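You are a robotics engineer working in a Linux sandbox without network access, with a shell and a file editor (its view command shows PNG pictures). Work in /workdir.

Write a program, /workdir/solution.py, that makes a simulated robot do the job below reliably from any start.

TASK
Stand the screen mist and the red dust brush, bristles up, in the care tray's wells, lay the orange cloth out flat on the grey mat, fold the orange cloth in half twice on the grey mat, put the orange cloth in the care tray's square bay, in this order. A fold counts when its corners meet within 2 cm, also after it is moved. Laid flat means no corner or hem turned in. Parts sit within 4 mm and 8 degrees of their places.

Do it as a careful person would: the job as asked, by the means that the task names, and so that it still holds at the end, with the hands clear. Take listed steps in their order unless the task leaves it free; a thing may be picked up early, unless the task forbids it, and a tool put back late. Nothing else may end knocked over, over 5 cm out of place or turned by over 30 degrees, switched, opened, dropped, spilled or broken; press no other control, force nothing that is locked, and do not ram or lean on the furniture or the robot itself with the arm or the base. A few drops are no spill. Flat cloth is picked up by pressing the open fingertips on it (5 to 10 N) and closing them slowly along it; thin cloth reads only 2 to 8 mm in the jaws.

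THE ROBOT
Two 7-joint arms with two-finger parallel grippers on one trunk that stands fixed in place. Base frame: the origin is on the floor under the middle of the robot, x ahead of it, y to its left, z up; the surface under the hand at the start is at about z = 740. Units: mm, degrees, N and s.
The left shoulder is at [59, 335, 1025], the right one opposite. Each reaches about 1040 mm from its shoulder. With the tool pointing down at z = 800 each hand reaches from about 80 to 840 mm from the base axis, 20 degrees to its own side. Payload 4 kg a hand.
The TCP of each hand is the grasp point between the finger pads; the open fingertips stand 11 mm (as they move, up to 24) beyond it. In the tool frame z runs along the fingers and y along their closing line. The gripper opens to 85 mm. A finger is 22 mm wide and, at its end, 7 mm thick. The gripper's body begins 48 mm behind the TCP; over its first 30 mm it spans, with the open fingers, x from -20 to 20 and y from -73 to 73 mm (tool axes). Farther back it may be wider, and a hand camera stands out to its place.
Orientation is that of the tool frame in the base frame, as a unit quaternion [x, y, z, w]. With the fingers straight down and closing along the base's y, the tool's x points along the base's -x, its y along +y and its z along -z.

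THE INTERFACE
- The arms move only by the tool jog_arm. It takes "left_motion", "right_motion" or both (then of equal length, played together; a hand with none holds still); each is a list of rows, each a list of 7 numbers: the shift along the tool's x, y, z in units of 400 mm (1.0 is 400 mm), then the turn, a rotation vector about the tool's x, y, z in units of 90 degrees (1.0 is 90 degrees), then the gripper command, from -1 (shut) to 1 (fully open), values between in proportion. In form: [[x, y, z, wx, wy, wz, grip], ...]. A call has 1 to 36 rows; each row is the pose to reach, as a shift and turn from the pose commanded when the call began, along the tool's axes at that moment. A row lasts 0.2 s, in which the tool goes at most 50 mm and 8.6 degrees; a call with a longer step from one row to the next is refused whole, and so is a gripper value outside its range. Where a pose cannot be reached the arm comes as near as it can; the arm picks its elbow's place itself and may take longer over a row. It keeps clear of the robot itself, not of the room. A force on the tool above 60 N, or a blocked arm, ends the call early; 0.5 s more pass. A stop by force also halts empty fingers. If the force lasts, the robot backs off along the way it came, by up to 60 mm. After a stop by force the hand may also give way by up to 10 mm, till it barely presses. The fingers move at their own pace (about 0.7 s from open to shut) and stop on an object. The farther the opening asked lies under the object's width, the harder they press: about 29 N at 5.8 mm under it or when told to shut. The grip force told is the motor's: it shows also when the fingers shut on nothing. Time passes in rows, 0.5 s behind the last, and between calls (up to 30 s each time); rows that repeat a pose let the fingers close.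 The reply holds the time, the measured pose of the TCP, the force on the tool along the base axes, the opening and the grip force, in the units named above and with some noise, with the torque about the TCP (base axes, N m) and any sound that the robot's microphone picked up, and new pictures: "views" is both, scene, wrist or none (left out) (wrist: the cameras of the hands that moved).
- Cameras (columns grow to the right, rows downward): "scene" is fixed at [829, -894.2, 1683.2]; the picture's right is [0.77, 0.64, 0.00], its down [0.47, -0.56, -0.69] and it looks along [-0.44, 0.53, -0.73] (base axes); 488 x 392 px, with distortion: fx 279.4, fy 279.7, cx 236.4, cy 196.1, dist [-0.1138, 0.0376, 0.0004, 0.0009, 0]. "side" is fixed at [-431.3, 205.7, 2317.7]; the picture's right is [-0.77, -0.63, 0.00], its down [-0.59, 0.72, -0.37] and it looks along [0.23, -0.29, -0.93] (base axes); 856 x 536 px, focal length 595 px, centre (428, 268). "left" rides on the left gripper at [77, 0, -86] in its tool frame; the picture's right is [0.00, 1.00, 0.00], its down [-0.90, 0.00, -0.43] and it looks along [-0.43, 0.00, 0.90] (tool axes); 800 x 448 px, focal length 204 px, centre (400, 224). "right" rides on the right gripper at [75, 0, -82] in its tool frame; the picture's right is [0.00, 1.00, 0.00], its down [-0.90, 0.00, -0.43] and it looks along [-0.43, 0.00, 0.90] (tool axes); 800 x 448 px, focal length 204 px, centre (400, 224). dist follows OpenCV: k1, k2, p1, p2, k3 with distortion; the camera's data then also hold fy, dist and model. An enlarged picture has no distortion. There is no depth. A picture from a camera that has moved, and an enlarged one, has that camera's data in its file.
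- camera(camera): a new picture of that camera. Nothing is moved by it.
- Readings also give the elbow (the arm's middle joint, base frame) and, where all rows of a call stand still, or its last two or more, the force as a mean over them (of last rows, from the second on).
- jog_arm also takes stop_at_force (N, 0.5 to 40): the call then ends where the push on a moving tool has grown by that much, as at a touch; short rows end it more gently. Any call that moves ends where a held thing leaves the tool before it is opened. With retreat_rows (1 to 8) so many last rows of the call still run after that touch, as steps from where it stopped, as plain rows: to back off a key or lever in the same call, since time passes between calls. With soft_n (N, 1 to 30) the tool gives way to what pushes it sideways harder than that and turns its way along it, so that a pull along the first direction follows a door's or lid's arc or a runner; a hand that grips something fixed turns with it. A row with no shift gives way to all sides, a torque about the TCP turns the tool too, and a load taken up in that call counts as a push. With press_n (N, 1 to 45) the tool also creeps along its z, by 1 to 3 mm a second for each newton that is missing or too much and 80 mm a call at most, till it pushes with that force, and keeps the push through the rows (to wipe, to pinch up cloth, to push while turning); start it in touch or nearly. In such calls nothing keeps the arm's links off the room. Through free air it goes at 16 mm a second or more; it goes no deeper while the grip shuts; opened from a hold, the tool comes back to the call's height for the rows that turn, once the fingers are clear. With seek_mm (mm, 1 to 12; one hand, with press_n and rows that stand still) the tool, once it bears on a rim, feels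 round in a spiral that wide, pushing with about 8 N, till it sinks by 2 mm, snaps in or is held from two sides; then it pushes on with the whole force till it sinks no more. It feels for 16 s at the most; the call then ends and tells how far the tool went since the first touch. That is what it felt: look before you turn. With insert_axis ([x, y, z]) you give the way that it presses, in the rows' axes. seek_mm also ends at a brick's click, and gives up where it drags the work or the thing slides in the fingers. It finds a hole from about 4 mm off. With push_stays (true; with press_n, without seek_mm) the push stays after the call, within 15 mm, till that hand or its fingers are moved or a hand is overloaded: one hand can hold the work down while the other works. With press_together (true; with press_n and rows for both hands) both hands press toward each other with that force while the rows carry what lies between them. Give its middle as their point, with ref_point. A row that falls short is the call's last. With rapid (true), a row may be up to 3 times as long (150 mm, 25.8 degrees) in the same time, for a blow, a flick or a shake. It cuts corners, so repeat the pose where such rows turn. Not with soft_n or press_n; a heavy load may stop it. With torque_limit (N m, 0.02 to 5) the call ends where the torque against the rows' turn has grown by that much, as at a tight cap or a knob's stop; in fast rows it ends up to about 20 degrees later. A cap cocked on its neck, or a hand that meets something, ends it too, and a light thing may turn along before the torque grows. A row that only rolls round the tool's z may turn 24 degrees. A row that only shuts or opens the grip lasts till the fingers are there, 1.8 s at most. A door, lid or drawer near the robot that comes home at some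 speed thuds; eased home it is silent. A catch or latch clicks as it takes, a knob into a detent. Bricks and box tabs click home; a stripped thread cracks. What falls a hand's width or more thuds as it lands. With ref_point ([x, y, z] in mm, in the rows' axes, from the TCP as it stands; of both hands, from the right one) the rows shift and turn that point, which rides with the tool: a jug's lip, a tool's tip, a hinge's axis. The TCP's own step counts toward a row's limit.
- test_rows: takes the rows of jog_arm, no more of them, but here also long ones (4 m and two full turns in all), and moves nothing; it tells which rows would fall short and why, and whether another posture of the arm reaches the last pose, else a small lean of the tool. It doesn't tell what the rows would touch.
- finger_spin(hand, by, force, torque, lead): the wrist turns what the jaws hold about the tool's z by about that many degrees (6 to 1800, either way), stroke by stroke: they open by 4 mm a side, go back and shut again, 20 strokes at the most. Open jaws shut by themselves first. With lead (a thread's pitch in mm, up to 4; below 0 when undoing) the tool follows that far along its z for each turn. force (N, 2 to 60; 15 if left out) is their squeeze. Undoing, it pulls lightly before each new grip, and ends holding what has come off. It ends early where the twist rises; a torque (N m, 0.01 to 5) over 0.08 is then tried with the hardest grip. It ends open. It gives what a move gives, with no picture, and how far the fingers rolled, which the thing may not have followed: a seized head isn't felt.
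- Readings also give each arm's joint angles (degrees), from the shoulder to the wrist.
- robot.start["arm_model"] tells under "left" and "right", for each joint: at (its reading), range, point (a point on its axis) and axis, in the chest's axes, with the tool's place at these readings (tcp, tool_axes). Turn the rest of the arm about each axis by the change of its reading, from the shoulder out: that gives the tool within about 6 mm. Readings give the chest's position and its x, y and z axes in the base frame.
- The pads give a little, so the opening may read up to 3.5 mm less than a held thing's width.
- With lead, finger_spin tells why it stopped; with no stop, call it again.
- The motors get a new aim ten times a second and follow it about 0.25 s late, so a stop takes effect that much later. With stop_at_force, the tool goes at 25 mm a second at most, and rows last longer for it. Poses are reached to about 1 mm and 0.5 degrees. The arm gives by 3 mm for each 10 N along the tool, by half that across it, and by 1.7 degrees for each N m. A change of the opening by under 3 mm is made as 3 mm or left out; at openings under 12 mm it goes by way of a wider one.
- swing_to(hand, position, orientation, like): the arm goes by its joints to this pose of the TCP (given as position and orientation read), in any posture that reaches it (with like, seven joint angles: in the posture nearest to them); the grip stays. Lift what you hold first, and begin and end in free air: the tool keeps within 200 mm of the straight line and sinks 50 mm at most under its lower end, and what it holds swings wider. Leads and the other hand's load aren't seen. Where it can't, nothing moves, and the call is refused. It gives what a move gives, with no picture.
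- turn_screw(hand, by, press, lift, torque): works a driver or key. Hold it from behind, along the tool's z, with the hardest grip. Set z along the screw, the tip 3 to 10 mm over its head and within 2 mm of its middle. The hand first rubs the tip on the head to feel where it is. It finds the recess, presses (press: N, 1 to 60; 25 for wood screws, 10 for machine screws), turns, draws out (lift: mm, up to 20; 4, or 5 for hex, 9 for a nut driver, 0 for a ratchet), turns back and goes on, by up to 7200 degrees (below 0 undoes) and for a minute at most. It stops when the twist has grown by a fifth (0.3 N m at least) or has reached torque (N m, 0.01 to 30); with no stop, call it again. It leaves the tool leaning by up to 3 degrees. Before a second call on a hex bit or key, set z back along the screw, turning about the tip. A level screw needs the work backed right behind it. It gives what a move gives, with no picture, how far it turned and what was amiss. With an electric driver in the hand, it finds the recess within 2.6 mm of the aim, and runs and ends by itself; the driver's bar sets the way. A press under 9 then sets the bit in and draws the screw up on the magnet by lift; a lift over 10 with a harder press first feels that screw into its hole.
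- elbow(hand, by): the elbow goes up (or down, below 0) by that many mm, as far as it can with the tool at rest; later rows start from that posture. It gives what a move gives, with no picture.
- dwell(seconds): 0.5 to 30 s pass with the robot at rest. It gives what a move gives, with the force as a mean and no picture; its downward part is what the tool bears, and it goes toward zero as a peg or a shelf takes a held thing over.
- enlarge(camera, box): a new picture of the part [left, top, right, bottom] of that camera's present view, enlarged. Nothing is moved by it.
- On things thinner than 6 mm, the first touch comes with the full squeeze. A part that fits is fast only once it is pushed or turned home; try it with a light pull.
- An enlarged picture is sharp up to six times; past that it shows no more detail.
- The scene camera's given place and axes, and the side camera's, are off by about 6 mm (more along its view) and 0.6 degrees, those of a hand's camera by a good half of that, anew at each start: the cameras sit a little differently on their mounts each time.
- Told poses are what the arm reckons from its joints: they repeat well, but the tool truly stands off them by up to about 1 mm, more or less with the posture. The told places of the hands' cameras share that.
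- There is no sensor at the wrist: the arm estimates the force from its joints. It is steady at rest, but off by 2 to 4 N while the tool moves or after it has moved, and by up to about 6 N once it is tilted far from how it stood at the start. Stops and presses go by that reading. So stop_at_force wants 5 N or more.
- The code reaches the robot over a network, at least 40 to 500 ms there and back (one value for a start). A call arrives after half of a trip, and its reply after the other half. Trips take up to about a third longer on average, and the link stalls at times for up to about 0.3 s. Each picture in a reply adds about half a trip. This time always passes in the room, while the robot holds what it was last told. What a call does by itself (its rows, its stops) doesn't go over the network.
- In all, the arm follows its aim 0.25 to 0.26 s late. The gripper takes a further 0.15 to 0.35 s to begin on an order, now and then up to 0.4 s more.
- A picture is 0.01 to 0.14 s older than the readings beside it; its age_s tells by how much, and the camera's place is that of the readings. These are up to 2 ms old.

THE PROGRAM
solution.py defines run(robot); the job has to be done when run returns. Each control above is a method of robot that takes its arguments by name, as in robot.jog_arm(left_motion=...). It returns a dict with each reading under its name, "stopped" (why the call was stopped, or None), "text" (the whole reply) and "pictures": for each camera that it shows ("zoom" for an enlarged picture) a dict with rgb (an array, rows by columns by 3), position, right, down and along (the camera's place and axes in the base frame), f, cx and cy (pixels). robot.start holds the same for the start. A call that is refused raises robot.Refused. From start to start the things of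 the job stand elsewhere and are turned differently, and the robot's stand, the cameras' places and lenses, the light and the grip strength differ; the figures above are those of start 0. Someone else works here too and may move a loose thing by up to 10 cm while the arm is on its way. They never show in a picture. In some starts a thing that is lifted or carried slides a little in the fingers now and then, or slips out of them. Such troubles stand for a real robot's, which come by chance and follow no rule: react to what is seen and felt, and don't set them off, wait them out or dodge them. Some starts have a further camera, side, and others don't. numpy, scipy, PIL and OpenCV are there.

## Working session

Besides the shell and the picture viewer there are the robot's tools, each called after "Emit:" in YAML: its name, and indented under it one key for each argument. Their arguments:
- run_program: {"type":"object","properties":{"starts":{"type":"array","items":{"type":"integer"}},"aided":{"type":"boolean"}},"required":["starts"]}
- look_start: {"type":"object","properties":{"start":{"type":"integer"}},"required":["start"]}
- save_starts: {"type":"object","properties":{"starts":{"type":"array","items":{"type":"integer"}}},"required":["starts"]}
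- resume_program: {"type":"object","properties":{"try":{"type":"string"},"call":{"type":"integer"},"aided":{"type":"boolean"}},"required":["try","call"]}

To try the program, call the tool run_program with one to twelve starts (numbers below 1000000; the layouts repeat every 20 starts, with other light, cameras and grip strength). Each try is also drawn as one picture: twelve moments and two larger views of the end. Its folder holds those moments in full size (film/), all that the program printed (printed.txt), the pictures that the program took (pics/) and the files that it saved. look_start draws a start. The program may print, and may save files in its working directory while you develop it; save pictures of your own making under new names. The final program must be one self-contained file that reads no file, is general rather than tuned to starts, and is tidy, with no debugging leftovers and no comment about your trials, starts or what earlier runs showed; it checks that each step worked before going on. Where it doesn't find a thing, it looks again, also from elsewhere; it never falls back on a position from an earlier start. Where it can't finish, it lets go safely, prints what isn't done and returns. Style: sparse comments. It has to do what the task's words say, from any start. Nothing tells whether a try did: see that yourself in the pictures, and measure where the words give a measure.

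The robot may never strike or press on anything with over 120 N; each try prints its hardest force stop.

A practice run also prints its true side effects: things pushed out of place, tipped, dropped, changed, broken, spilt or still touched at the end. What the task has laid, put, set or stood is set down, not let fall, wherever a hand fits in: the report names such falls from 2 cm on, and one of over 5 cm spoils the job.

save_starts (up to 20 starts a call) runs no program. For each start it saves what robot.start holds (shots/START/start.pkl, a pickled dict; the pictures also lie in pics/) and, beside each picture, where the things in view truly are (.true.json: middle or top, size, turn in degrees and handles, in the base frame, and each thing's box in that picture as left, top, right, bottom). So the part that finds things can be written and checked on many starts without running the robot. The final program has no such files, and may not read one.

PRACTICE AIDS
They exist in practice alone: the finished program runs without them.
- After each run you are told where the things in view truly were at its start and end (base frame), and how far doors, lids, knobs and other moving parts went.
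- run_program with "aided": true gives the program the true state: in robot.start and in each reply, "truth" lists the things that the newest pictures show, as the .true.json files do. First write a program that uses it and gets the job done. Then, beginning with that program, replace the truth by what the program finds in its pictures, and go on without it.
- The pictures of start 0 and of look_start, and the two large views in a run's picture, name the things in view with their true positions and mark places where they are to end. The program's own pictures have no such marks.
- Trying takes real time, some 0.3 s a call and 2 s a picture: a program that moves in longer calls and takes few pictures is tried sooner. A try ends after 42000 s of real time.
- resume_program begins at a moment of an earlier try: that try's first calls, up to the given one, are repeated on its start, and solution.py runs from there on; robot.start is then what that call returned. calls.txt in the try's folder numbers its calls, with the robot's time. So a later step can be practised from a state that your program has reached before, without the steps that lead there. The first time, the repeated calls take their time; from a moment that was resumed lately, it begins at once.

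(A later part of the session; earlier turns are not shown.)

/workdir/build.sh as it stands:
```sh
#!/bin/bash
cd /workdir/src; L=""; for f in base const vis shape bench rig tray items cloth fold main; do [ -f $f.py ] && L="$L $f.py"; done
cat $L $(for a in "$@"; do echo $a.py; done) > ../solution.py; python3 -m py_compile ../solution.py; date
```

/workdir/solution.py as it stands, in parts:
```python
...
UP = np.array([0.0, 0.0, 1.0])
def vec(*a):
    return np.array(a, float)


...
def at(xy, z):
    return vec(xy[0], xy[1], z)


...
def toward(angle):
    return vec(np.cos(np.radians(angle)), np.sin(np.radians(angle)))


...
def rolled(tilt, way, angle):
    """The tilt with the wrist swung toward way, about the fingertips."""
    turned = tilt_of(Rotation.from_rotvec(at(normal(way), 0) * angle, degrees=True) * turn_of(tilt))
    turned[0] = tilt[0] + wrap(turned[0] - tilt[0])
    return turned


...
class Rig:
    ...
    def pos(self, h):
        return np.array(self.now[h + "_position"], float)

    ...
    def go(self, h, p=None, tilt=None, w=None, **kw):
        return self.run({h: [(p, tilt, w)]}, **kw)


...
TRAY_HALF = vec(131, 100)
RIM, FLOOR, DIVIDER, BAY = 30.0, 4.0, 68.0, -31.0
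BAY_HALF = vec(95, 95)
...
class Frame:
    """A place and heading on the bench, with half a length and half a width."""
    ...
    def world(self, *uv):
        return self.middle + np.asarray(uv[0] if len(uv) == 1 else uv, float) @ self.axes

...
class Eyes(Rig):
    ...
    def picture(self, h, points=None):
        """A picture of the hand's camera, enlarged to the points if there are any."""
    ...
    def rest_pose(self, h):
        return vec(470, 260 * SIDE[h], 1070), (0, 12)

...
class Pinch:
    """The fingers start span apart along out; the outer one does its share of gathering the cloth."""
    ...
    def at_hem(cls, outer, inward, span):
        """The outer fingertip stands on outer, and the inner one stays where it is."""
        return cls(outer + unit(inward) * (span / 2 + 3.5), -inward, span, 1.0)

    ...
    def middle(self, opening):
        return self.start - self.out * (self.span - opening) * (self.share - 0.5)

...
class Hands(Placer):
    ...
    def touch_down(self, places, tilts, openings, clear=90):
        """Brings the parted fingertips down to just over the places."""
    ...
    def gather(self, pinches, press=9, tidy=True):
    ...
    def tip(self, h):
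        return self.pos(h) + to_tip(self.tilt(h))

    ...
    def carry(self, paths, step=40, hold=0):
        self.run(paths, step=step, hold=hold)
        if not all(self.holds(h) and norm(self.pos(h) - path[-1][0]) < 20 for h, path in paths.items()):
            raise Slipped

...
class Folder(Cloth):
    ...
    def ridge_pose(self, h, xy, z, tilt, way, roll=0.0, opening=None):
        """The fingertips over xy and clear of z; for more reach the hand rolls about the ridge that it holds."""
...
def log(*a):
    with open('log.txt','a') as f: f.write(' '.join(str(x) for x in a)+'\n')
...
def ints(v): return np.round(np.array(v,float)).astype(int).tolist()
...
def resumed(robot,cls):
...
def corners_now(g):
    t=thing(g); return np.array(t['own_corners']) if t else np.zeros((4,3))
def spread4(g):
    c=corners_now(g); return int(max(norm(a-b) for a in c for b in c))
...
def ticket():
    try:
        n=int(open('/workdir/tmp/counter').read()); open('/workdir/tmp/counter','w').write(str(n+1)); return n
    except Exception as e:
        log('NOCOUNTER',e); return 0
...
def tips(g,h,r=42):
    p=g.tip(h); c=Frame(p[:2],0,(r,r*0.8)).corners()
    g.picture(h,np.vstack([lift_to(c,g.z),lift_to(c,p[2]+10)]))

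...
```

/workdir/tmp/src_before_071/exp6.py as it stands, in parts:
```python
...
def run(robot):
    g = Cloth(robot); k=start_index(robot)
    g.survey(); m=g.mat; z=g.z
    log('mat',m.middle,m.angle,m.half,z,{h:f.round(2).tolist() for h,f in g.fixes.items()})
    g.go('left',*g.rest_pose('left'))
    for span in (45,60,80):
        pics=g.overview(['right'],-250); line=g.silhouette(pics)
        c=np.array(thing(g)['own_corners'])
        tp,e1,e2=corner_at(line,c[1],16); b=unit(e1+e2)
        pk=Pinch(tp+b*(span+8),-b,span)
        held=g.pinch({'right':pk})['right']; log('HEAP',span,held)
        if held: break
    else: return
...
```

```bash
cd /workdir && cat src/cloth.py
```

```text
def in_turn(ranked, misses):
    """The best of them; after some misses the second best gets its turn."""
    return ranked[min(misses // 2 % 2, len(ranked) - 1)]


class Pinch:
    """The fingers start span apart along out; the outer one does its share of gathering the cloth."""

    def __init__(self, middle, out, span, share=0.5, tilt=None):
        self.start, self.out, self.span, self.share = np.array(middle[:2], float), unit(out), span, share
        self.end, self.tilt = self.middle(0), tilt

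    @classmethod
    def at_hem(cls, outer, inward, span):
        """The outer fingertip stands on outer, and the inner one stays where it is."""
        return cls(outer + unit(inward) * (span / 2 + 3.5), -inward, span, 1.0)

    @classmethod
    def at_corner(cls, corner, span):
        return [cls.at_hem(corner.tip + corner.inward * 7, corner.inward, span)] + [
            cls.at_hem(corner.tip + corner.legs[leg] * 3 + corner.legs[1 - leg] * 9, corner.legs[leg], span) for leg in (0, 1)]

    @classmethod
    def at_side(cls, sight, corner, other, span):
        """Best closed along the side that leads off from the line to the other hand: then no cloth overhangs the fingers."""
        inward = unit(other - corner.tip)
        down = normal(inward) * np.sign(normal(inward) @ (sight.line.mean(0) - corner.tip))
        leg = corner.legs[1 - corner.leg_to(other)[0]]
        way = toward(heading(down) + np.clip(wrap(heading(leg) - heading(down)), -45, 45))
        steps = np.arange(-25.0, 120)
        for inset in (10, 16, 22, 28):
            line = corner.tip + unit(inward - way * (inward @ way)) * inset + steps[:, None] * way
            covered = np.flatnonzero(sight.covers(line))
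            if len(covered) > span + 12:
                return [cls.at_hem(line[covered[0]] + way * 5, way, span)] + cls.at_corner(corner, span)[:1]
        return cls.at_corner(corner, span)

    def middle(self, opening):
        return self.start - self.out * (self.span - opening) * (self.share - 0.5)

    def footprint(self):
        return self.start + np.linspace(-0.55, 0.4, 20)[:, None] * self.span * self.out


class Hands(Placer):
    """Pinches, carries and lets go of cloth."""

    def __init__(self, robot):
        super().__init__(robot)
        self.grips = {}
        self.taut = CLOTH

    def aim(self, h, pinch):
        """Gives the pinch a tilt for this hand; tells whether the hand reaches it and stays clear of the tray."""
        away = heading(pinch.start - self.arms[h].shoulder[:2])
        pinch.tilt = self.level_tilt(h, [pinch.start, pinch.end], away + wrap(heading(pinch.out) + 90 - away, 180))
        jaws = pinch.start + np.array([[-1], [1]]) * pinch.out * (pinch.span / 2 + 18)
        return pinch.tilt is not None and self.tray.outside(jaws).min() > 16

    def best_pinch(self, h, sight, pinches):
        """The cost and the pinch on the smoothest cloth that the hand reaches well; earlier ones are preferred."""
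        costs = [(min(sight.roughness(k.footprint()), 4) / 2 + k.tilt[1] / 20 + 0.8 * (i > 0), k)
                 for i, k in enumerate(pinches) if self.aim(h, k)]
        return min(costs, key=lambda item: item[0], default=(np.inf, None))

    def clash(self, pinches):
        """Whether the two hands or their cameras would come too near to each other."""
        if len(pinches) < 2:
            return False
        left, right = (at(pinches[h].end, 0) + turn_of(pinches[h].tilt).apply([[0, 0, -110], [77, 0, -110], [0, 0, -300]])
                       for h in HANDS)
        return (np.linalg.norm(left[:, None] - right, axis=2) < np.array([[150, 100, 0], [100, 75, 0], [0, 0, 170]])).any()

    def grips_now(self):
        return {h: Pinch(self.tip(h), k.out, k.span, tilt=self.tilt(h)) for h, k in self.grips.items()}

    def touch_down(self, places, tilts, openings, clear=90):
        """Brings the parted fingertips down to just over the places."""
        def pose(h, height):
            return at(places[h], self.floor(places[h]) + height) - to_tip(tilts[h], openings[h]), tilts[h], openings[h]

        def over(h):
            p = pose(h, clear)[0]
            return p, self.lean_to_reach(h, p, tilts[h], spare=5), openings[h]

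        if (self.run({h: [over(h), pose(h, 50)] for h in places})
                and self.run({h: [pose(h, 18), pose(h, 4)] for h in places}, step=25)):
            return True
        self.rise(places)
        return False

    def pinch(self, pinches, press=9, tidy=True):
        """Presses the open fingertips on the cloth and closes them along it; tells whether all hands hold it."""
        if not self.touch_down({h: k.start for h, k in pinches.items()}, {h: k.tilt for h, k in pinches.items()},
                               {h: k.span for h, k in pinches.items()}):
            return False
        self.run({h: [(None,)] for h in pinches}, hold=4, press_n=press)
        return self.gather(pinches, press, tidy)

    def gather(self, pinches, press=9, tidy=True):
        for _ in range(5):
            wide = {h: min(self.width(h), k.span) for h, k in pinches.items()}
            shares = np.linspace(1, 0, int(max(wide.values()) / 6) + 2)[1:]
            if self.run({h: [(self.pos(h) + at(k.middle(w) - k.middle(wide[h]), 0), None, w) for w in shares * wide[h]]
                         for h, k in pinches.items()}, hold=3, press_n=press):
                break
        for h, k in pinches.items():
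            self.grips[h] = k
        self.run({h: [(self.pos(h) + UP * 20,)] for h in pinches}, step=10, hold=1)
        if all(self.holds(h) for h in pinches):
            return True
        if tidy:
            self.unpinch(pinches)
        else:
            self.let_go(pinches)
        return False

    def holds(self, h):
        return self.width(h) > 0.6

    def tip(self, h):
        return self.pos(h) + to_tip(self.tilt(h))

    def tip_pose(self, h, u, v, height, yaw, pitch=0.0):
        """The pose that has the shut fingertips over this place of the mat."""
        tip = at(self.mat.world(u, v), self.z + height)
        tilt = self.reachable(h, tip + UP * 24, yaw, pitch)
        return tip - to_tip(tilt), tilt

    def lifted(self, h, height):
        tip = at(self.tip(h), self.z + height)
        tilt = self.lean_to_reach(h, tip + UP * 24, self.tilt(h))
        return tip - to_tip(tilt), tilt

    def carry(self, paths, step=40, hold=0):
        self.run(paths, step=step, hold=hold)
        if not all(self.holds(h) and norm(self.pos(h) - path[-1][0]) < 20 for h, path in paths.items()):
            raise Slipped

    def outward(self, h):
        """Which way the outer finger of the hand's pinch now faces."""
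        pinch = self.grips[h]
        return toward(heading(pinch.out) + self.tilt(h)[0] - pinch.tilt[0])

    def unpinch(self, hands, pull=0.0):
        """Presses the pleat down and draws it open again; for a pull the outer finger bears the more."""
        outs = {h: self.outward(h) for h in hands}
        self.run({h: [(self.pos(h) - UP * (self.tip(h)[2] - self.z - 3), rolled(self.tilt(h), outs[h], 2.5 * (pull > 0)))]
                  for h in hands}, step=10)
        self.run({h: [(None,)] for h in hands}, hold=3, press_n=5)
        paths = {}
        for h in hands:
            k, out = self.grips.pop(h), at(outs[h], 0)
            paths[h] = [(self.pos(h) + out * w * (k.share - 0.5), None, w) for w in np.linspace(0, k.span + 5, 10)[1:]]
            paths[h] += [(paths[h][-1][0] + out * s,) for s in np.arange(6, pull + 1, 6)]
        self.run(paths, hold=1, press_n=5)
        self.run({h: [(self.pos(h) + UP * 30,)] for h in hands}, step=15)

    def let_go(self, hands):
        """Opens the hands where they are, low over the bench, and lifts them off."""
        self.run({h: [(None, None, 50)] for h in hands}, hold=3)
        self.rise(hands)
        for h in hands:
            self.grips.pop(h, None)

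    def recover(self):
        """After a slip, trails what still hangs from the hands onto the mat and lets go."""
        held = [h for h in self.grips if self.holds(h)]
        free = [h for h in HANDS if h not in held]
        if free:
            self.rise(free, 200)
            self.run({h: [(*self.rest_pose(h), 85)] for h in free})
        if held:
            paths = {}
            for h in held:
                u, v = self.mat.local(self.tip(h))
                drop = self.tip(h)[2] - self.z
                u = np.clip(u + np.sign(-u) * drop * 0.7, -120, 100) if len(held) > 1 else np.clip(u, -100, 60)
                v = np.clip(v + (len(held) == 1) * SIDE[h] * drop * 0.7, -220, 160)
                paths[h] = [self.tip_pose(h, u, v, 14, self.tilt(h)[0])]
            self.run(paths, step=32)
            self.let_go(held)
        self.grips = {}

    def look(self):
        """Shows the cloth to the cameras of the hands that are free, if need be from several places."""
        hands = [h for h in HANDS if h not in self.grips]
        for shift in (vec(0, 0), vec(40, -200), vec(0, 200), vec(-100, 0)):
            view, paths = Frame(self.mat.world(shift), self.mat.angle), {}
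            for h in hands:
                p = at(view.world(-90, 165 * SIDE[h] - (25 if len(hands) > 1 else 105 * SIDE[h])), self.z + 320)
                low = at(self.pos(h), max(self.pos(h)[2], self.z + 130))
                paths[h] = [(low, self.lean_to_reach(h, low, self.tilt(h))), (p, self.reachable(h, p, view.angle, 8), 85)]
            arrived = self.run(paths, hold=1)
            if any([self.unwind(h) for h in hands]) or not arrived:
                self.run({h: [(path[-1][0],), path[-1]] for h, path in paths.items()}, hold=1)
            area = lift_to(Frame(view.world(-15, -90), view.angle, (225, 340)).corners(), self.z)
            sight = Sight.of([self.picture(h, area) for h in hands], Chart(view.world(0, -90), vec(300, 440), self.z + 1),
                             [self.tip(h) for h in self.grips])
            if sight:
                return sight
        raise GiveUp("the orange cloth was not found")


class Cloth(Hands):
    """Lays the cloth out flat."""

    def stretch(self, most=390):
        """Draws the hands apart until the cloth between them is taut, and tells how far apart that is."""
        across = self.tip("left") - self.tip("right")
        more = unit(across) * max(most - norm(across), 6) / 2
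        self.run({h: [(self.pos(h) + SIDE[h] * more,)] for h in HANDS}, step=2, stop_at_force=5)
        if not all(self.holds(h) for h in HANDS):
            raise Slipped
        self.taut = norm(self.tip("left") - self.tip("right"))
        return self.taut

    def abreast(self, width, yaws, *places):
        """Paths that keep the hands that far apart across the mat; places are a way along the mat and a height."""
        return {h: [self.tip_pose(h, u, min(0.0, 150 - width / 2) + SIDE[h] * width / 2, z, yaws[h]) for u, z in places]
                for h in HANDS}

    def hoist(self):
        """Lifts the cloth until it hangs taut between the hands."""
        across = self.tip("left")[:2] - self.tip("right")[:2]
        turn = wrap(self.mat.angle + 90 - heading(across))
        high = self.abreast(max(norm(across), 190), {h: np.clip(self.tilt(h)[0] + turn, -100, 100) for h in HANDS}, (-110, 315))
        self.carry({h: [self.lifted(h, 150)] + high[h] for h in HANDS}, hold=1)
        self.stretch()

    def lay_away(self):
        """Lays the hanging cloth down away from the robot; tells where the hands then hold it."""
        width, yaws = self.taut - 8, {h: self.tilt(h)[0] for h in HANDS}
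        hang = 265 if width < 300 else 215
        end = np.clip(750 - self.mat.middle[0], hang - 180, 115)
        self.carry(self.abreast(width, yaws, (end - hang - 10, 310), (end - hang, hang), (end - 50, 50), (end, 14)), step=32)
        return [self.tip(h)[:2] for h in HANDS]

    def pinch_best(self, h, sight, options, misses):
        """Options are costs with the pinches that could serve; tells whether the hand holds, None if none would do."""
        ranked = [(cost + more, pinch) for cost, pinches in options for more, pinch in [self.best_pinch(h, sight, pinches)]]
        ranked = [pinch for cost, pinch in sorted(ranked, key=lambda item: item[0])
                  if cost < np.inf and not self.clash({**self.grips_now(), h: pinch})]
        return self.pinch({h: in_turn(ranked, misses)}, tidy=False) if ranked else None

    def turn_over(self):
        """Lays the hanging cloth down. If it lies doubled, the right hand changes to a free corner and it is laid down again."""
        spent = self.lay_away()
        self.let_go(["right"])
        for misses in range(2):
            sight = self.look()
            if any(cost < 3.5 and not (a.near(spent) or b.near(spent)) for cost, a, b in sight.pairs(spent, self.mat.axes[1])):
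                break
            options = [(sight.side_cost(c.tip, spent[0]) + c.cost / 2, Pinch.at_side(sight, c, spent[0], SPANS[misses]))
                       for c in sight.corners if not c.near(spent)]
            held = self.pinch_best("right", sight, options, misses)
            if held:
                self.hoist()
                spent = self.lay_away()
            if held or held is None:
                break
        self.let_go(list(self.grips))
        return spent

    def trail(self):
        """Hangs the cloth from the right hand and trails it across the mat."""
        lane, yaw = np.clip(600 - self.mat.middle[0], -100, -40), np.clip(self.tilt("right")[0], -45, 60)
        path = [self.lifted("right", 200)] + [self.tip_pose("right", lane, v, z, yaw) for v, z in ((0, 420), (110, 410))]
        self.carry({"right": path}, hold=2)
        self.carry({"right": [self.tip_pose("right", lane, v, z, yaw)
                              for v, z in ((70, 350), (-175, 80), (-245, 18), (-270, 9))]}, step=32)

    def open_up(self, sight, misses):
        """From a heap to a cloth that has hung from both hands; tells where they let go, None after a miss."""
        def ends(sight, anchor, scale, misses):
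            return [(c.cost - norm(c.tip - anchor) / scale, Pinch.at_corner(c, SPANS[misses % 3])) for c in sight.corners]

        aside = at(self.mat.world(-120, 400), self.z + 360)
        self.go("left", aside, self.reachable("left", aside, 0))
        if not self.pinch_best("right", sight, ends(sight, sight.line.mean(0), 60, misses), misses):
            return None
        self.trail()
        for misses in range(4):
            sight = self.look()
            held = self.pinch_best("left", sight, ends(sight, self.tip("right")[:2], 35, misses), misses)
            if held:
                self.hoist()
                return self.turn_over()
            if held is None:
                break
        self.let_go(["right"])
        return []

    def lay_flat(self, way, span):
        """Lays the hanging cloth flat toward (-1) or away from (1) the robot, and draws the pinches open."""
        hang, width = CLOTH - span - 8, self.taut - 8
        end = self.centre() + way * (CLOTH / 2 - span - 30)
        yaws = {h: self.mat.angle + 90 * np.sign(self.tilt(h)[0]) for h in HANDS}

        def poses(*places):
            return self.abreast(width, yaws, *[(end - way * back, z) for back, z in places])

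        self.carry(poses((hang + 70, hang + 40)), hold=2)
        self.carry(poses((hang + 45, hang - 5), (40, 55), (-12, 34), (-4, 16)), step=28)
        self.carry(poses((0, 7)), step=10)
        self.unpinch(HANDS, 18)

    def turn_out(self, sight, spent, stalls, misses):
        """Lays the cloth out by two of its corners; tells where it was left untidy, None after a miss."""
        span, across, ranked = SPANS[misses % 3], self.mat.axes[1], []
        # A side hem that is turned in stays clamped in the pinches until the cloth gets a quarter turn.
        clamped = sight.open > 0.6 and not spent and (self.taut < SHORT or stalls % 3 == 2)
        for cost, left, right in sight.pairs(spent, across, sight.open > 0.5 and not spent)[:6]:
            best = {h: self.best_pinch(h, sight, Pinch.at_side(sight, c, other.tip, span))
                    for h, c, other in (("left", left, right), ("right", right, left))}
            cost += sum(more for more, _ in best.values()) / 2 + 1.5 * clamped * (unit(left.tip - right.tip) @ across > 0.7)
            if cost < np.inf and not self.clash({h: k for h, (_, k) in best.items()}):
                ranked.append((cost, free_hem(left, right), {h: k for h, (_, k) in best.items()}))
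        if not ranked:
            return self.open_up(sight, misses)
        _, free, pinches = in_turn(sorted(ranked, key=lambda item: item[0]), misses)
        if not self.pinch(pinches, tidy=False):
            return None
        self.hoist()
        if free or (sight.open > 0.6 and (self.taut < SHORT or stalls % 3 == 1)):
            for way in (-1, 1):
                if all(self.outward(h) @ self.mat.axes[0] * way > 0.5 for h in HANDS):
                    self.lay_flat(way, span)
                    return []
        return self.turn_over()

    def tug(self, sight, end, pull):
        """Draws the corners of the near (-1) or far (1) hem apart and away from the cloth's middle."""
        square = sight.box(self.mat.angle)[0]
        out = square.axes[0] * end
        tips = {h: sight.tip_toward(out + square.axes[1] * SIDE[h]) for h in HANDS}
        across, slack = unit(tips["left"] - tips["right"]), np.clip(CLOTH - norm(tips["left"] - tips["right"]), 0, 50)
        starts = {h: tips[h] - out * 11 - across * SIDE[h] * 20 for h in HANDS}
        moves = {h: out * pull + across * SIDE[h] * (slack / 2 + 1) for h in HANDS}
        tilts = {h: self.level_tilt(h, [starts[h], starts[h] + moves[h]], square.angle) for h in HANDS}
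        if all(tilt is not None for tilt in tilts.values()) and self.touch_down(starts, tilts, dict.fromkeys(HANDS, 20), 60):
            self.run({h: [(None,)] * 4 + [(self.pos(h) + at(moves[h], 0),)] for h in HANDS}, step=5, press_n=6)
            self.run({h: [(self.pos(h) + UP * 45,)] for h in HANDS}, step=25)

    def smooth(self, sight):
        """Draws the rucks out by the near corners, then by the far ones, and so brings the cloth to its place."""
        for end, beyond in ((-1, 12), (1, 0)):
            square = sight.box(self.mat.angle)[0]
            hem = end * self.mat.local(square.middle)[0] + square.half[0]
            self.tug(sight, end, np.clip(end * self.centre() + CLOTH / 2 + beyond - hem, CLOTH - 2 * square.half[0] + 8, 70))
            sight = self.look()
        return sight

    def centre(self):
        """Where along the mat the cloth's middle is to lie: nearer to the robot on a far mat."""
        return float(np.clip(650 - self.mat.middle[0], -24, 0))

    def flat(self, sight):
        """Whether the cloth lies on the mat at its full size, with no corner or hem turned in."""
        square, gap = sight.box(self.mat.angle)
        return (square.half.min() > CLOTH / 2 - 4.5 and gap < 10 and sight.area > 3.84 * square.half.prod()
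                and self.mat.outside(sight.line).max() < 0 and abs(square.angle - self.mat.angle) < 15)

    def smoothed(self, sight):
        """Smooths a cloth that is all but flat, as long as that helps."""
        for _ in range(2):
            square, gap = sight.box(self.mat.angle)
            if self.flat(sight) or sight.open < 0.76 or gap > 60 or square.half.min() < 120 or abs(square.angle - self.mat.angle) > 15:
                break
            before, sight = sight, self.smooth(sight)
            if sight.open < before.open + 0.015:
                break
        return sight

    def spread(self):
        """Works on the cloth until it lies flat, and tells the square that it covers."""
        misses = stalls = was = 0
        spent = []
        for _ in range(ROUNDS):
            sight = self.look() if spent else self.smoothed(self.look())
            if self.flat(sight):
                return sight.box(self.mat.angle)[0]
            if not misses:
                stalls, was = stalls + 1 if 0.55 < sight.open < was + 0.05 else 0, sight.open
            try:
                done = self.turn_out(sight, spent, stalls, misses) if sight.open > 0.3 else self.open_up(sight, misses)
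            except Slipped:
                self.recover()
                done = []
            misses, spent = (misses + 1, spent) if done is None else (0, done)
        raise GiveUp("the orange cloth does not lie flat")
```

```bash
cd /workdir && cat src/xlib.py src/dev.py src/guard.py src/exp22.py tmp/last.sh; cat mkresume.py
```

```text
def _wrap(cls,name,before=None):
    f=getattr(cls,name)
    def wrapped(self,*a,**k):
        if before: before(self,*a,**k)
        r=f(self,*a,**k); log('>>',name,r if isinstance(r,(bool,type(None))) else int(r) if isinstance(r,float) else '')
        return r
    setattr(cls,name,wrapped)
def _pb(self,pinches,**k):
    for h,p in pinches.items(): log('   PINCH',h,'start',ints(p.start),'out',int(heading(p.out)),'span',p.span,'share',p.share,'tilt',self.pinch_tilt(h,p))
_wrap(Hands,'pinch',_pb)
def close_up(g,hands=HANDS):
    for h in hands: g.picture(h)
def ticket():
    try:
        n=int(open('/workdir/tmp/counter').read()); open('/workdir/tmp/counter','w').write(str(n+1)); return n
    except Exception as e:
        log('NOCOUNTER',e); return 0
def box(g,tag):
    s=g.look(); st=Frame.around(s.line,g.mat.angle); log(tag,ints(st.middle),int(st.angle),ints(st.half),'%.2f'%s.open,ints(thing(g)['own_corners']),thing(g)['lies_open']); return s,st
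def side_view(g,h,target,side):
    """the free hand looks at the target from low down"""
    p=at(target[:2],g.z+150)+vec(-40,side*230,0)
    g.go(h,p,(-side*80,42),85); return p
def touch_down(g,pinches,press,tilts=None):
    tilts=tilts or {h:g.pinch_tilt(h,k) for h,k in pinches.items()}
    def pose(h,z): k=pinches[h]; return at(k.start,g.z+z)-to_tip(tilts[h],k.span),tilts[h],k.span
    g.run({h:[pose(h,90),pose(h,50)] for h in pinches}); g.run({h:[pose(h,18),pose(h,5)] for h in pinches},step=25)
    g.run({h:[(None,)] for h in pinches},hold=3,press_n=press)
    return tilts
def ease(g,pinches,more,press=6):
    touch_down(g,pinches,press)
    g.run({h:[(g.pos(h)+at(k.out,0)*d/2,None,k.span+d) for d in np.arange(5,more+1,5)] for h,k in pinches.items()},hold=2,press_n=press)
    g.run({h:[(g.pos(h)+UP*40,)] for h in pinches},step=20)
def lay_ridge(g,hands,place,yaws,way,hang,length):
    def poses(*ps): return {h:[g.tip_pose(h,*place(h,s),z,yaws[h]) for s,z in ps] for h in hands}
    g.carry({h:[g.lifted(h,hang+5)] for h in hands},step=20)
    g.carry(poses((-length-35,hang+25)),step=25,hold=1)
    g.carry(poses((-length-15,hang-5),(-35,30),(-10,10),(0,5)),step=20)
    d=at(way,0)
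    g.run({h:[(g.pos(h)+d*w/2,None,w) for w in(10,20,30,40,50)]+[(g.pos(h)+d*25,),(g.pos(h)+d*45+UP*18,),(g.pos(h)+d*55+UP*50,)] for h in hands},step=12)
    for h in hands: del g.grips[h]
def trial(g,name,h,k,press=9,pitch=None,rate=6,lift=50,put=True,eye=None):
    t=g.pinch_tilt(h,k)
    if pitch is not None: t[1]=pitch
    c0=np.array(thing(g)['own_corners'])
    touch_down(g,{h:k},press,{h:t}); n=int(k.span/rate)
    g.run({h:[(g.pos(h)+at(k.middle(w)-k.start,0),None,w) for w in np.linspace(k.span,0,n+1)[1:]]},hold=3,press_n=press)
    c1=np.array(thing(g)['own_corners'])
    g.grips[h]=(k,heading(k.out)-t[0])
    g.run({h:[(g.pos(h)+UP*lift,)]},step=12,hold=1)
    c2=np.array(thing(g)['own_corners'])
    log('TRIAL',name,'w',g.width(h),'closed',ints((c1-c0)[:,:2]),'lifted',ints(c2-c0))
    close_up(g,[h])
    if eye: g.picture(eye,g.tip(h)+np.array([[a,b,c] for a in(-90,90) for b in(-90,90) for c in(-lift,25)]))
    if put:
        g.run({h:[(g.pos(h)-UP*(g.tip(h)[2]-g.z-3),)]},step=12); g.unpinch([h])

def spread4(g):
    c=np.array(thing(g)['own_corners'])[:,:2]; return int(max(norm(a-b) for a in c for b in c))
def scoop(g,h,k,press=9,rate=6):
    t=g.pinch_tilt(h,k); touch_down(g,{h:k},press,{h:t}); n=int(k.span/rate)
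    g.run({h:[(g.pos(h)+at(k.middle(w)-k.start,0),None,w) for w in np.linspace(k.span,0,n+1)[1:]]},hold=3,press_n=press)
    g.grips[h]=(k,heading(k.out)-t[0]); return t
def shed(g,h,d,wide=50):
    d=at(d,0); p=g.pos(h)
    g.run({h:[(p+d*w/2,None,w) for w in np.arange(10,wide+1,10)]+[(p+d*wide/2,),(p+d*(wide/2+10)+UP*18,),(p+d*(wide/2+15)+UP*50,)]},step=12)
    del g.grips[h]
def eye(g,h,r=100,lo=-60):
    g.picture('right',g.tip(h)+np.array([[a,b,c] for a in(-r,r) for b in(-r,r) for c in(lo,40)]))
def WATCH(g): close_up(g,[h for h in g.grips][-1:])

import time as _time, pickle as _pickle
T0=_time.time()
def log(*a):
    with open('log.txt','a') as f: f.write(' '.join(str(x) for x in a)+'\n')
print=log
def thing(g,name='orange cloth'):
    for t in g.now.get('truth') or []:
        if t['name'] == name:
            return t
def ints(v): return np.round(np.array(v,float)).astype(int).tolist()
_N=[0]; WHAT=['orange cloth']
_call=Rig.call
def _logged(self,name,**kw):
    import sys
    f=sys._getframe(1); st=[]
    while f and len(st)<8:
        st.append(f.f_code.co_name); f=f.f_back
    st=[s for s in st if s not in('run','go','picture','raw_picture','<listcomp>','<dictcomp>','<module>','_run_code','_run_module_as_main','wrapped')] or ['run']
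    try:
        r=_call(self,name,**kw)
    except self.robot.Refused as e:
        log('   REFUSED',name,'/'.join(st[:2]),e); raise
    _N[0]+=1
    s=f"#{_N[0]} {r.get('time_s')}s/{_time.time()-T0:.0f} {name[:4]} {'<'.join(st[:2])}"
    if name not in('camera','enlarge'):
        for h in HANDS:
            if h+'_motion' in kw or kw.get('hand')==h:
                s+=f" | {h[0]} {ints(self.pos(h))} {ints(self.tilt(h))} w{self.width(h)} F{ints(self.force(h))}"
                if 'press_n' in kw and h+'_ft_torque' in self.now: s+=' T%.2f r%.1f'%(self.rot(h).inv().apply(self.now[h+'_ft_torque'])[0],self.tilt(h)[2])
    t=thing(self,WHAT[0])
    if t and 'own_corners' not in t: s+=f" I{ints(t['centre'])} t{t['tilt']}"
    elif t and (name!='jog_arm' or getattr(self,'mat',None) is not None): s+=f" C{ints(t['own_corners'])} {t['lies_open']}"
    if r.get('stopped'): s+=' STOP '+r['stopped'][:70]
    for l in r.get('text','').split('\n'):
        if 'reach' in l or 'sound' in l or 'heard' in l: s+=' !! '+l[:150]
    log(s.replace(', ',','))
    for c,pic in (r.get('pictures') or {}).items():
        h=kw.get('camera',c)
        d=dict(pic); d['rgb']=cv2.imencode('.png',pic['rgb'][:,:,::-1])[1]; d['hand']=h
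        d['fix']=getattr(self,'fixes',{}).get(h); d['z']=getattr(self,'z',740)
        m=getattr(self,'mat',None); d['mat']=None if m is None else (m.middle,m.angle,m.half)
        d['now']={k:v for k,v in self.now.items() if k not in('pictures','text')}
        _pickle.dump(d,open(f"k{_N[0]:03d}_{st[0]}_{h[0]}.pkl",'wb'))
    return r
Rig.call=_logged

_LP=[[496.5, 220.5, 982.7], [423.0, 181.3, 1081.8], [492.5, 230.8, 1057.7], [421.0, 185.7, 1076.3], [485.5, 396.7, 1055.6], [537.0, 272.3, 976.4], [422.7, 181.4, 1084.9], [482.7, 249.8, 1027.5], [474.1, 265.2, 1056.4], [541.6, 315.7, 978.0], [489.2, 355.9, 1081.4], [511.3, 363.3, 1003.5], [493.0, 328.9, 1016.8], [483.8, 247.8, 1065.2], [469.6, 272.5, 1011.9], [501.0, 319.5, 1053.9], [517.4, 165.9, 1002.7], [485.1, 245.6, 1035.5], [482.4, 250.6, 1047.6], [525.1, 509.6, 1039.6]]
def start_index(robot):
    return int(np.argmin(np.linalg.norm(np.array(_LP)-np.array(robot.start['left_position']),axis=1)))

_run=run
def run(robot):
    try: _run(robot)
    except Exception:
        import traceback; log('CRASH',traceback.format_exc())

_siw=Placer.stand_in_well
def _siw2(self,item,others):
    WHAT[0]=item.name; r=_siw(self,item,others); log(item.name.split()[-1].upper(),'DONE'); WHAT[0]='orange cloth'; return r
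Placer.stand_in_well=_siw2
_show(Job,'work',lambda g,r:'ALL DONE %d'%g.now['time_s'])
CAP[0]=600
_run22=run
def run(robot):
    if start_index(robot)%2: ROLL[0]=8; SHIFT[0]=3
    log('VAR',ROLL,SHIFT)
    _run22(robot)
#!/bin/bash
cd /workdir; D=$(ls -d runs/[0-9]*_start* | sort | tail -1); date; echo $D
cut -c1-170 $D/log.txt | sed 's/jog_ //; s/ C\[\[.*//' | grep -v "enla\|came\|resume"
python3 kv.py ${1:-3} ${2:-520} "${D#runs/}/k*"
"""usage: mkresume.py try:call ...  -> src/resume.py with what a resumed program lacks"""
import sys,pickle,base64,zlib,re,glob,numpy as np
out=[]
for a in sys.argv[1:]:
    t,c=a.split(':'); k=int(re.search(r'start(\d+)',t)[1])
    st=None
    for f in (f'runs/{t}/start.pkl',f'shots/{k}/start.pkl'):
        try: st=pickle.load(open(f,'rb')); break
        except FileNotFoundError: pass
    st={n:v for n,v in st.items() if n not in('text','truth')}
    st['pictures']={h:dict(st['pictures'][h],rgb=np.zeros((448,800,3),np.uint8)) for h in('left','right')}
    fixes={};mat=None;z=740
    for f in sorted(glob.glob(f'runs/{t}/k*.pkl')):
        d=pickle.load(open(f,'rb')); fixes[d['hand']]=d['fix']; mat=d['mat']; z=d['z']
    out.append(dict(name=a,start=st,fixes=fixes,mat=mat,z=z))
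blob=base64.b64encode(zlib.compress(pickle.dumps(out))).decode()
open('src/resume.py','w').write(f'''
import base64 as _b64, zlib as _zlib
_STATES=_pickle.loads(_zlib.decompress(_b64.b64decode("{blob}")))
def resumed(robot,cls):
    now=dict(robot.start)
    log('resume keys',[k for k in now])
    T={{t['name']:t for t in now.get('truth') or []}}
    def miss(s):
        d=norm(np.array(s['start']['chest position'])-now['chest position'])+100*norm(np.array(s['start']['chest axes'])-now['chest axes']) if 'chest position' in now else 0
        return d+(norm(np.array(T['grey mat']['top'][:2])-s['mat'][0]) if 'grey mat' in T else 0)
    s=min(_STATES,key=miss); log('resumed',s['name'])
    class Proxy:
        start=s['start']
        def __getattr__(self,n): return getattr(robot,n)
    g=cls(Proxy()); g.now.update(now); g.fixes=s['fixes']; g.mat=Frame(*s['mat']); g.z=s['z']; g.name=s['name']
    g.opening={{h:0.0 if g.width(h)<12 else min(85.0,g.width(h)) for h in HANDS}}
    return g
''')
```

```bash
cd /workdir && grep -n "def tips" -A8 src/*.py | head -30; grep -n "def corners_now" -A4 src/*.py | head; cat > src/exp37.py <<'EOF'

def sp(g,tag,h='right'): 
    c=corners_now(g); log('SP',tag,spread4(g),ints(c-c.mean(0)*vec(1,1,0)-vec(0,0,740)),ints(c.mean(0)-g.tip(h)))
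def run(robot):
    g=resumed(robot,Folder); n=ticket(); log('TICKET',n); H='right'
    g.tray=Frame((638,265.5),0,TRAY_HALF); bay=Frame(g.tray.world(BAY,0),0,BAY_HALF)
    span,gap,roll,press=[(62,6,3.0,10),(62,6,5,12),(75,6,3,12)][n]
    out=toward(-45); corner=vec(597.5,-204.5)
    g.go('left',*g.rest_pose('left'))
    k=Pinch.at_hem(corner+out*(gap+3.5),-out,span); k.tilt=rolled(vec(45,0,0),out,roll)
    if not g.touch_down({H:k.start},{H:k.tilt},{H:span}): return
    g.run({H:[(None,)]},hold=4,press_n=press); tips(g,H,60); sp(g,'press')
    p0=g.pos(H)
    g.run({H:[(p0+at(k.middle(w)-k.middle(span),0),None,w) for w in np.linspace(span,34,6)[1:]]},hold=1,press_n=press); tips(g,H,50); sp(g,'half')
    ok=g.gather({H:k},press,tidy=False); tips(g,H,50); sp(g,'grip')
    if not ok: return
    def pose(xy,z,th,w=None,roll=0):
        return g.ridge_pose(H,xy,g.z+z,vec(th+90,0,0),toward(th),roll,w)
    t0=g.tip(H)[:2]
    g.carry({H:[pose(t0+out*10,70,-45)]},step=20); sp(g,'70'); tips(g,H,80)
    if spread4(g)>30: return
    g.carry({H:[pose(t0-out*40,200,-45)]},step=20); sp(g,'200'); g.picture('left')
    g.carry({H:[pose(bay.world(-130,-130),205,45)]},step=25,hold=1); sp(g,'turned'); g.picture('left')
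    for s,z in((-110,165),(-55,105),(0,55),(36,24),(44,12)):
        g.carry({H:[pose(bay.world(s,s),z,45)]},step=20); sp(g,s)
    g.run({H:[pose(bay.world(44,44)+toward(45)*w/2,12,45,w) for w in(10,20,30,40,40)]}); g.go(H,g.pos(H)+UP*50,step=15); sp(g,'free')
    g.picture(H)
EOF
sed -i "s/g.go('left',\*g.rest_pose('left'))/g.go('left',vec(400,480,1050),(0,12))/" src/exp37.py; ./build.sh dev resume blog exp37 guard; grep -n "^def tips\|^def corners_now\|^def spread4\|^def ticket" solution.py; echo 0 > tmp/counter
```

```text
src/blog.py:45:def tips(g,h,r=42):
src/blog.py-46-    p=g.tip(h); c=Frame(p[:2],0,(r,r*0.8)).corners()
src/blog.py-47-    g.picture(h,np.vstack([lift_to(c,g.z),lift_to(c,p[2]+10)]))
src/blog.py-48-
src/blog.py-49-_folded=Folder.folded
src/blog.py-50-def _fd(self,length,width,slack):
src/blog.py-51-    r=_folded(self,length,width,slack); fr,gap=LAST[0].box(self.mat.angle)
src/blog.py-52-    log('CHECK',bool(r),(2*fr.half-(length,width)).round(1),round(gap,1),'pairs',pairs2(self),'spread',spread4(self),(corners_now(self)-corners_now(self).mean(0)).round().astype(int).tolist() if length<200 else ''); return r
src/blog.py-53-Folder.folded=_fd
--
src/exp24.py:2:def tips(g,h,r=42):
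src/exp24.py-3-    p=g.tip(h); c=Frame(p[:2],0,(r,r*0.8)).corners()
src/exp24.py-4-    g.picture(h,np.vstack([lift_to(c,g.z),lift_to(c,p[2]+10)]))
src/exp24.py-5-def run(robot):
src/exp24.py-6-    g=resumed(robot,Folder); n=ticket(); log('TICKET',n)
src/exp24.py-7-    slide,depth,toe,pitch=[(15,7,8,-20),(11,5,8,-25),(20,10,8,-14)][n]
src/exp24.py-8-    strip=g.folded(CLOTH,CLOTH/2,9)
src/exp24.py-9-    along,across=strip.axes; A=at(across,0)
src/exp24.py-10-    edge=strip.world(0,-strip.half[1]); log('edge',edge.round(1))
--
src/exp26.py:2:def tips(g,h,r=42):
src/exp26.py-3-    p=g.tip(h); c=Frame(p[:2],0,(r,r*0.8)).corners()
src/exp26.py-4-    g.picture(h,np.vstack([lift_to(c,g.z),lift_to(c,p[2]+10)]))
src/exp26.py-5-def hem(g,edge,along,across):
src/exp26.py-6-    pic=g.picture('right',lift_to(Frame(edge,0,(50,30)).corners(),g.z))
src/exp26.py-7-    s=np.arange(-25,25,0.5); out=[]
src/exp26.py-8-    for u in(-36,-10,0,10,36):
src/exp26.py-9-        v=sample(pic,orange(pic['rgb'])*1.0,lift_to(edge+along*u+s[:,None]*across,g.z+1))
src/exp26.py-10-        out.append(float(s[np.argmax(v>0.5)]))
--
src/blog.py:23:def corners_now(g):
src/blog.py-24-    t=thing(g); return np.array(t['own_corners']) if t else np.zeros((4,3))
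src/blog.py-25-def spread4(g):
src/blog.py-26-    c=corners_now(g); return int(max(norm(a-b) for a in c for b in c))
src/blog.py-27-def pairs2(g):
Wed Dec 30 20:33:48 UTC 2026
1769:def corners_now(g):
1771:def spread4(g):
1779:def ticket():
1791:def tips(g,h,r=42):
```

Emit:
resume_program:
  try: "071_start105"
  call: 153
  aided: true

```text
start 105: the program ran to its end; ended at 367 s after 12 calls; force stops 0; side effects: microfibre is still touched; picture: runs/076_start105/film.png
truly, at the start (base frame, mm): screen mist middle [437.0, 275.0, 785.0], turned -89.0 degrees; red dust brush middle [459.0, 194.0, 768.0], turned -158.0 degrees; orange cloth middle [517.0, -360.0, 763.0], its own corners [[518.0, -371.0, 740.0], [524.0, -463.0, 741.0], [520.0, -332.0, 779.0], [542.0, -256.0, 741.0]], 23% lying open; grey mat top [618.0, -45.0, 740.0], turned -90.0 degrees; care tray's square bay top [607.0, 265.0, 744.0], turned -90.0 degrees; care tray middle [638.0, 265.0, 755.0], turned -90.0 degrees; white charging lead middle [717.0, -410.0, 742.0]
truly, at the end (base frame, mm): screen mist middle [737.0, 323.0, 789.0], turned -88.0 degrees; red dust brush middle [737.0, 207.0, 772.0], turned -158.0 degrees; orange cloth middle [535.0, -143.0, 766.0], its own corners [[563.0, -173.0, 818.0], [567.0, -170.0, 809.0], [574.0, -194.0, 741.0], [562.0, -175.0, 816.0]], 23% lying open; grey mat top [618.0, -45.0, 740.0], turned -90.0 degrees; care tray's square bay top [607.0, 265.0, 744.0], turned -90.0 degrees; white charging lead middle [717.0, -410.0, 742.0]; small flat plug middle [816.0, -384.0, 744.0], turned -90.0 degrees; wide plug middle [817.0, -436.0, 744.0], turned -90.0 degrees; black charging lead middle [718.0, -534.0, 742.0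]; round pin plug middle [820.0, -508.0, 744.0], turned -90.0 degrees; care tray middle [638.0, 265.0, 755.0], turned -90.0 degrees
```

```bash
cd /workdir && tmp/last.sh
```

```text
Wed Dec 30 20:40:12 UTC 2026
runs/076_start105
TICKET 0
#1 349.2s/11 run | l [401,480,1049] [0,12,0] w85.2 F[1,1,-1]
#2 352.3s/18 touch_down | r [580,-189,809] [45,0,3] w62.0 F[1,0,2]
#3 353.8s/23 touch_down | r [580,-188,763] [45,0,3] w62.0 F[0,-1,2]
#4 355.7s/41 run | r [581,-188,760] [45,0,3] w63.2 F[-3,-4,9] T-0.11 r2.7
SP press 7 [[3, -1, 2], [3, 2, 1], [-4, -1, 1], [-2, 0, 6]] [14, -16, 7]
#6 358.5s/68 run | r [574,-179,764] [45,0,3] w33.5 F[3,-5,10] T0.30 r2.6
SP half 9 [[0, 1, 3], [3, 3, 0], [-3, -4, 1], [-1, -1, 4]] [10, -12, 2]
#8 361.9s/112 gather | r [562,-166,766] [45,0,3] w2.9 F[2,-6,10] T0.40 r2.6
#9 363.4s/136 gather | r [559,-165,779] [45,0,3] w2.9 F[2,-2,0]
SP grip 31 [[-3, 4, 24], [0, 6, 15], [9, -12, 1], [-5, 2, 22]] [2, -6, 0]
#11 366.3s/176 carry | r [564,-171,833] [45,0,0] w2.9 F[-1,-1,1]
SP 70 80 [[-3, 5, 78], [0, 8, 69], [7, -16, 1], [-5, 3, 76]] [2, -7, -14]
```

View /workdir/tmp/a.png

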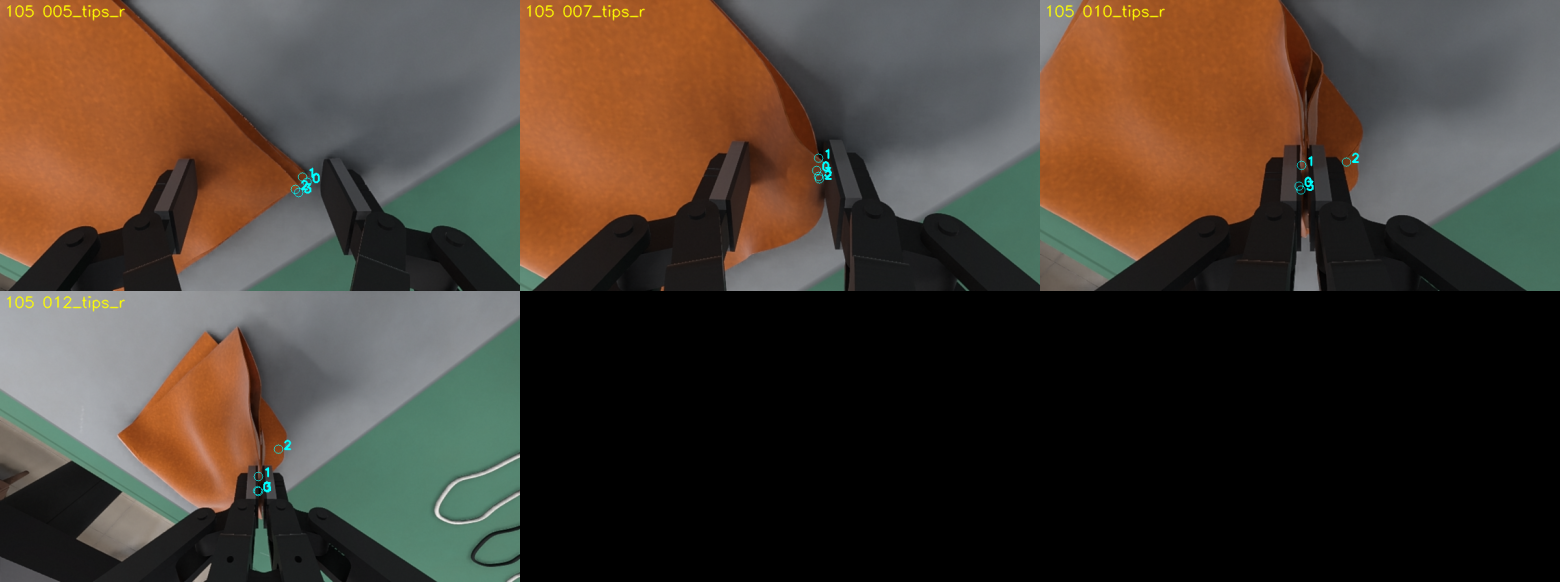

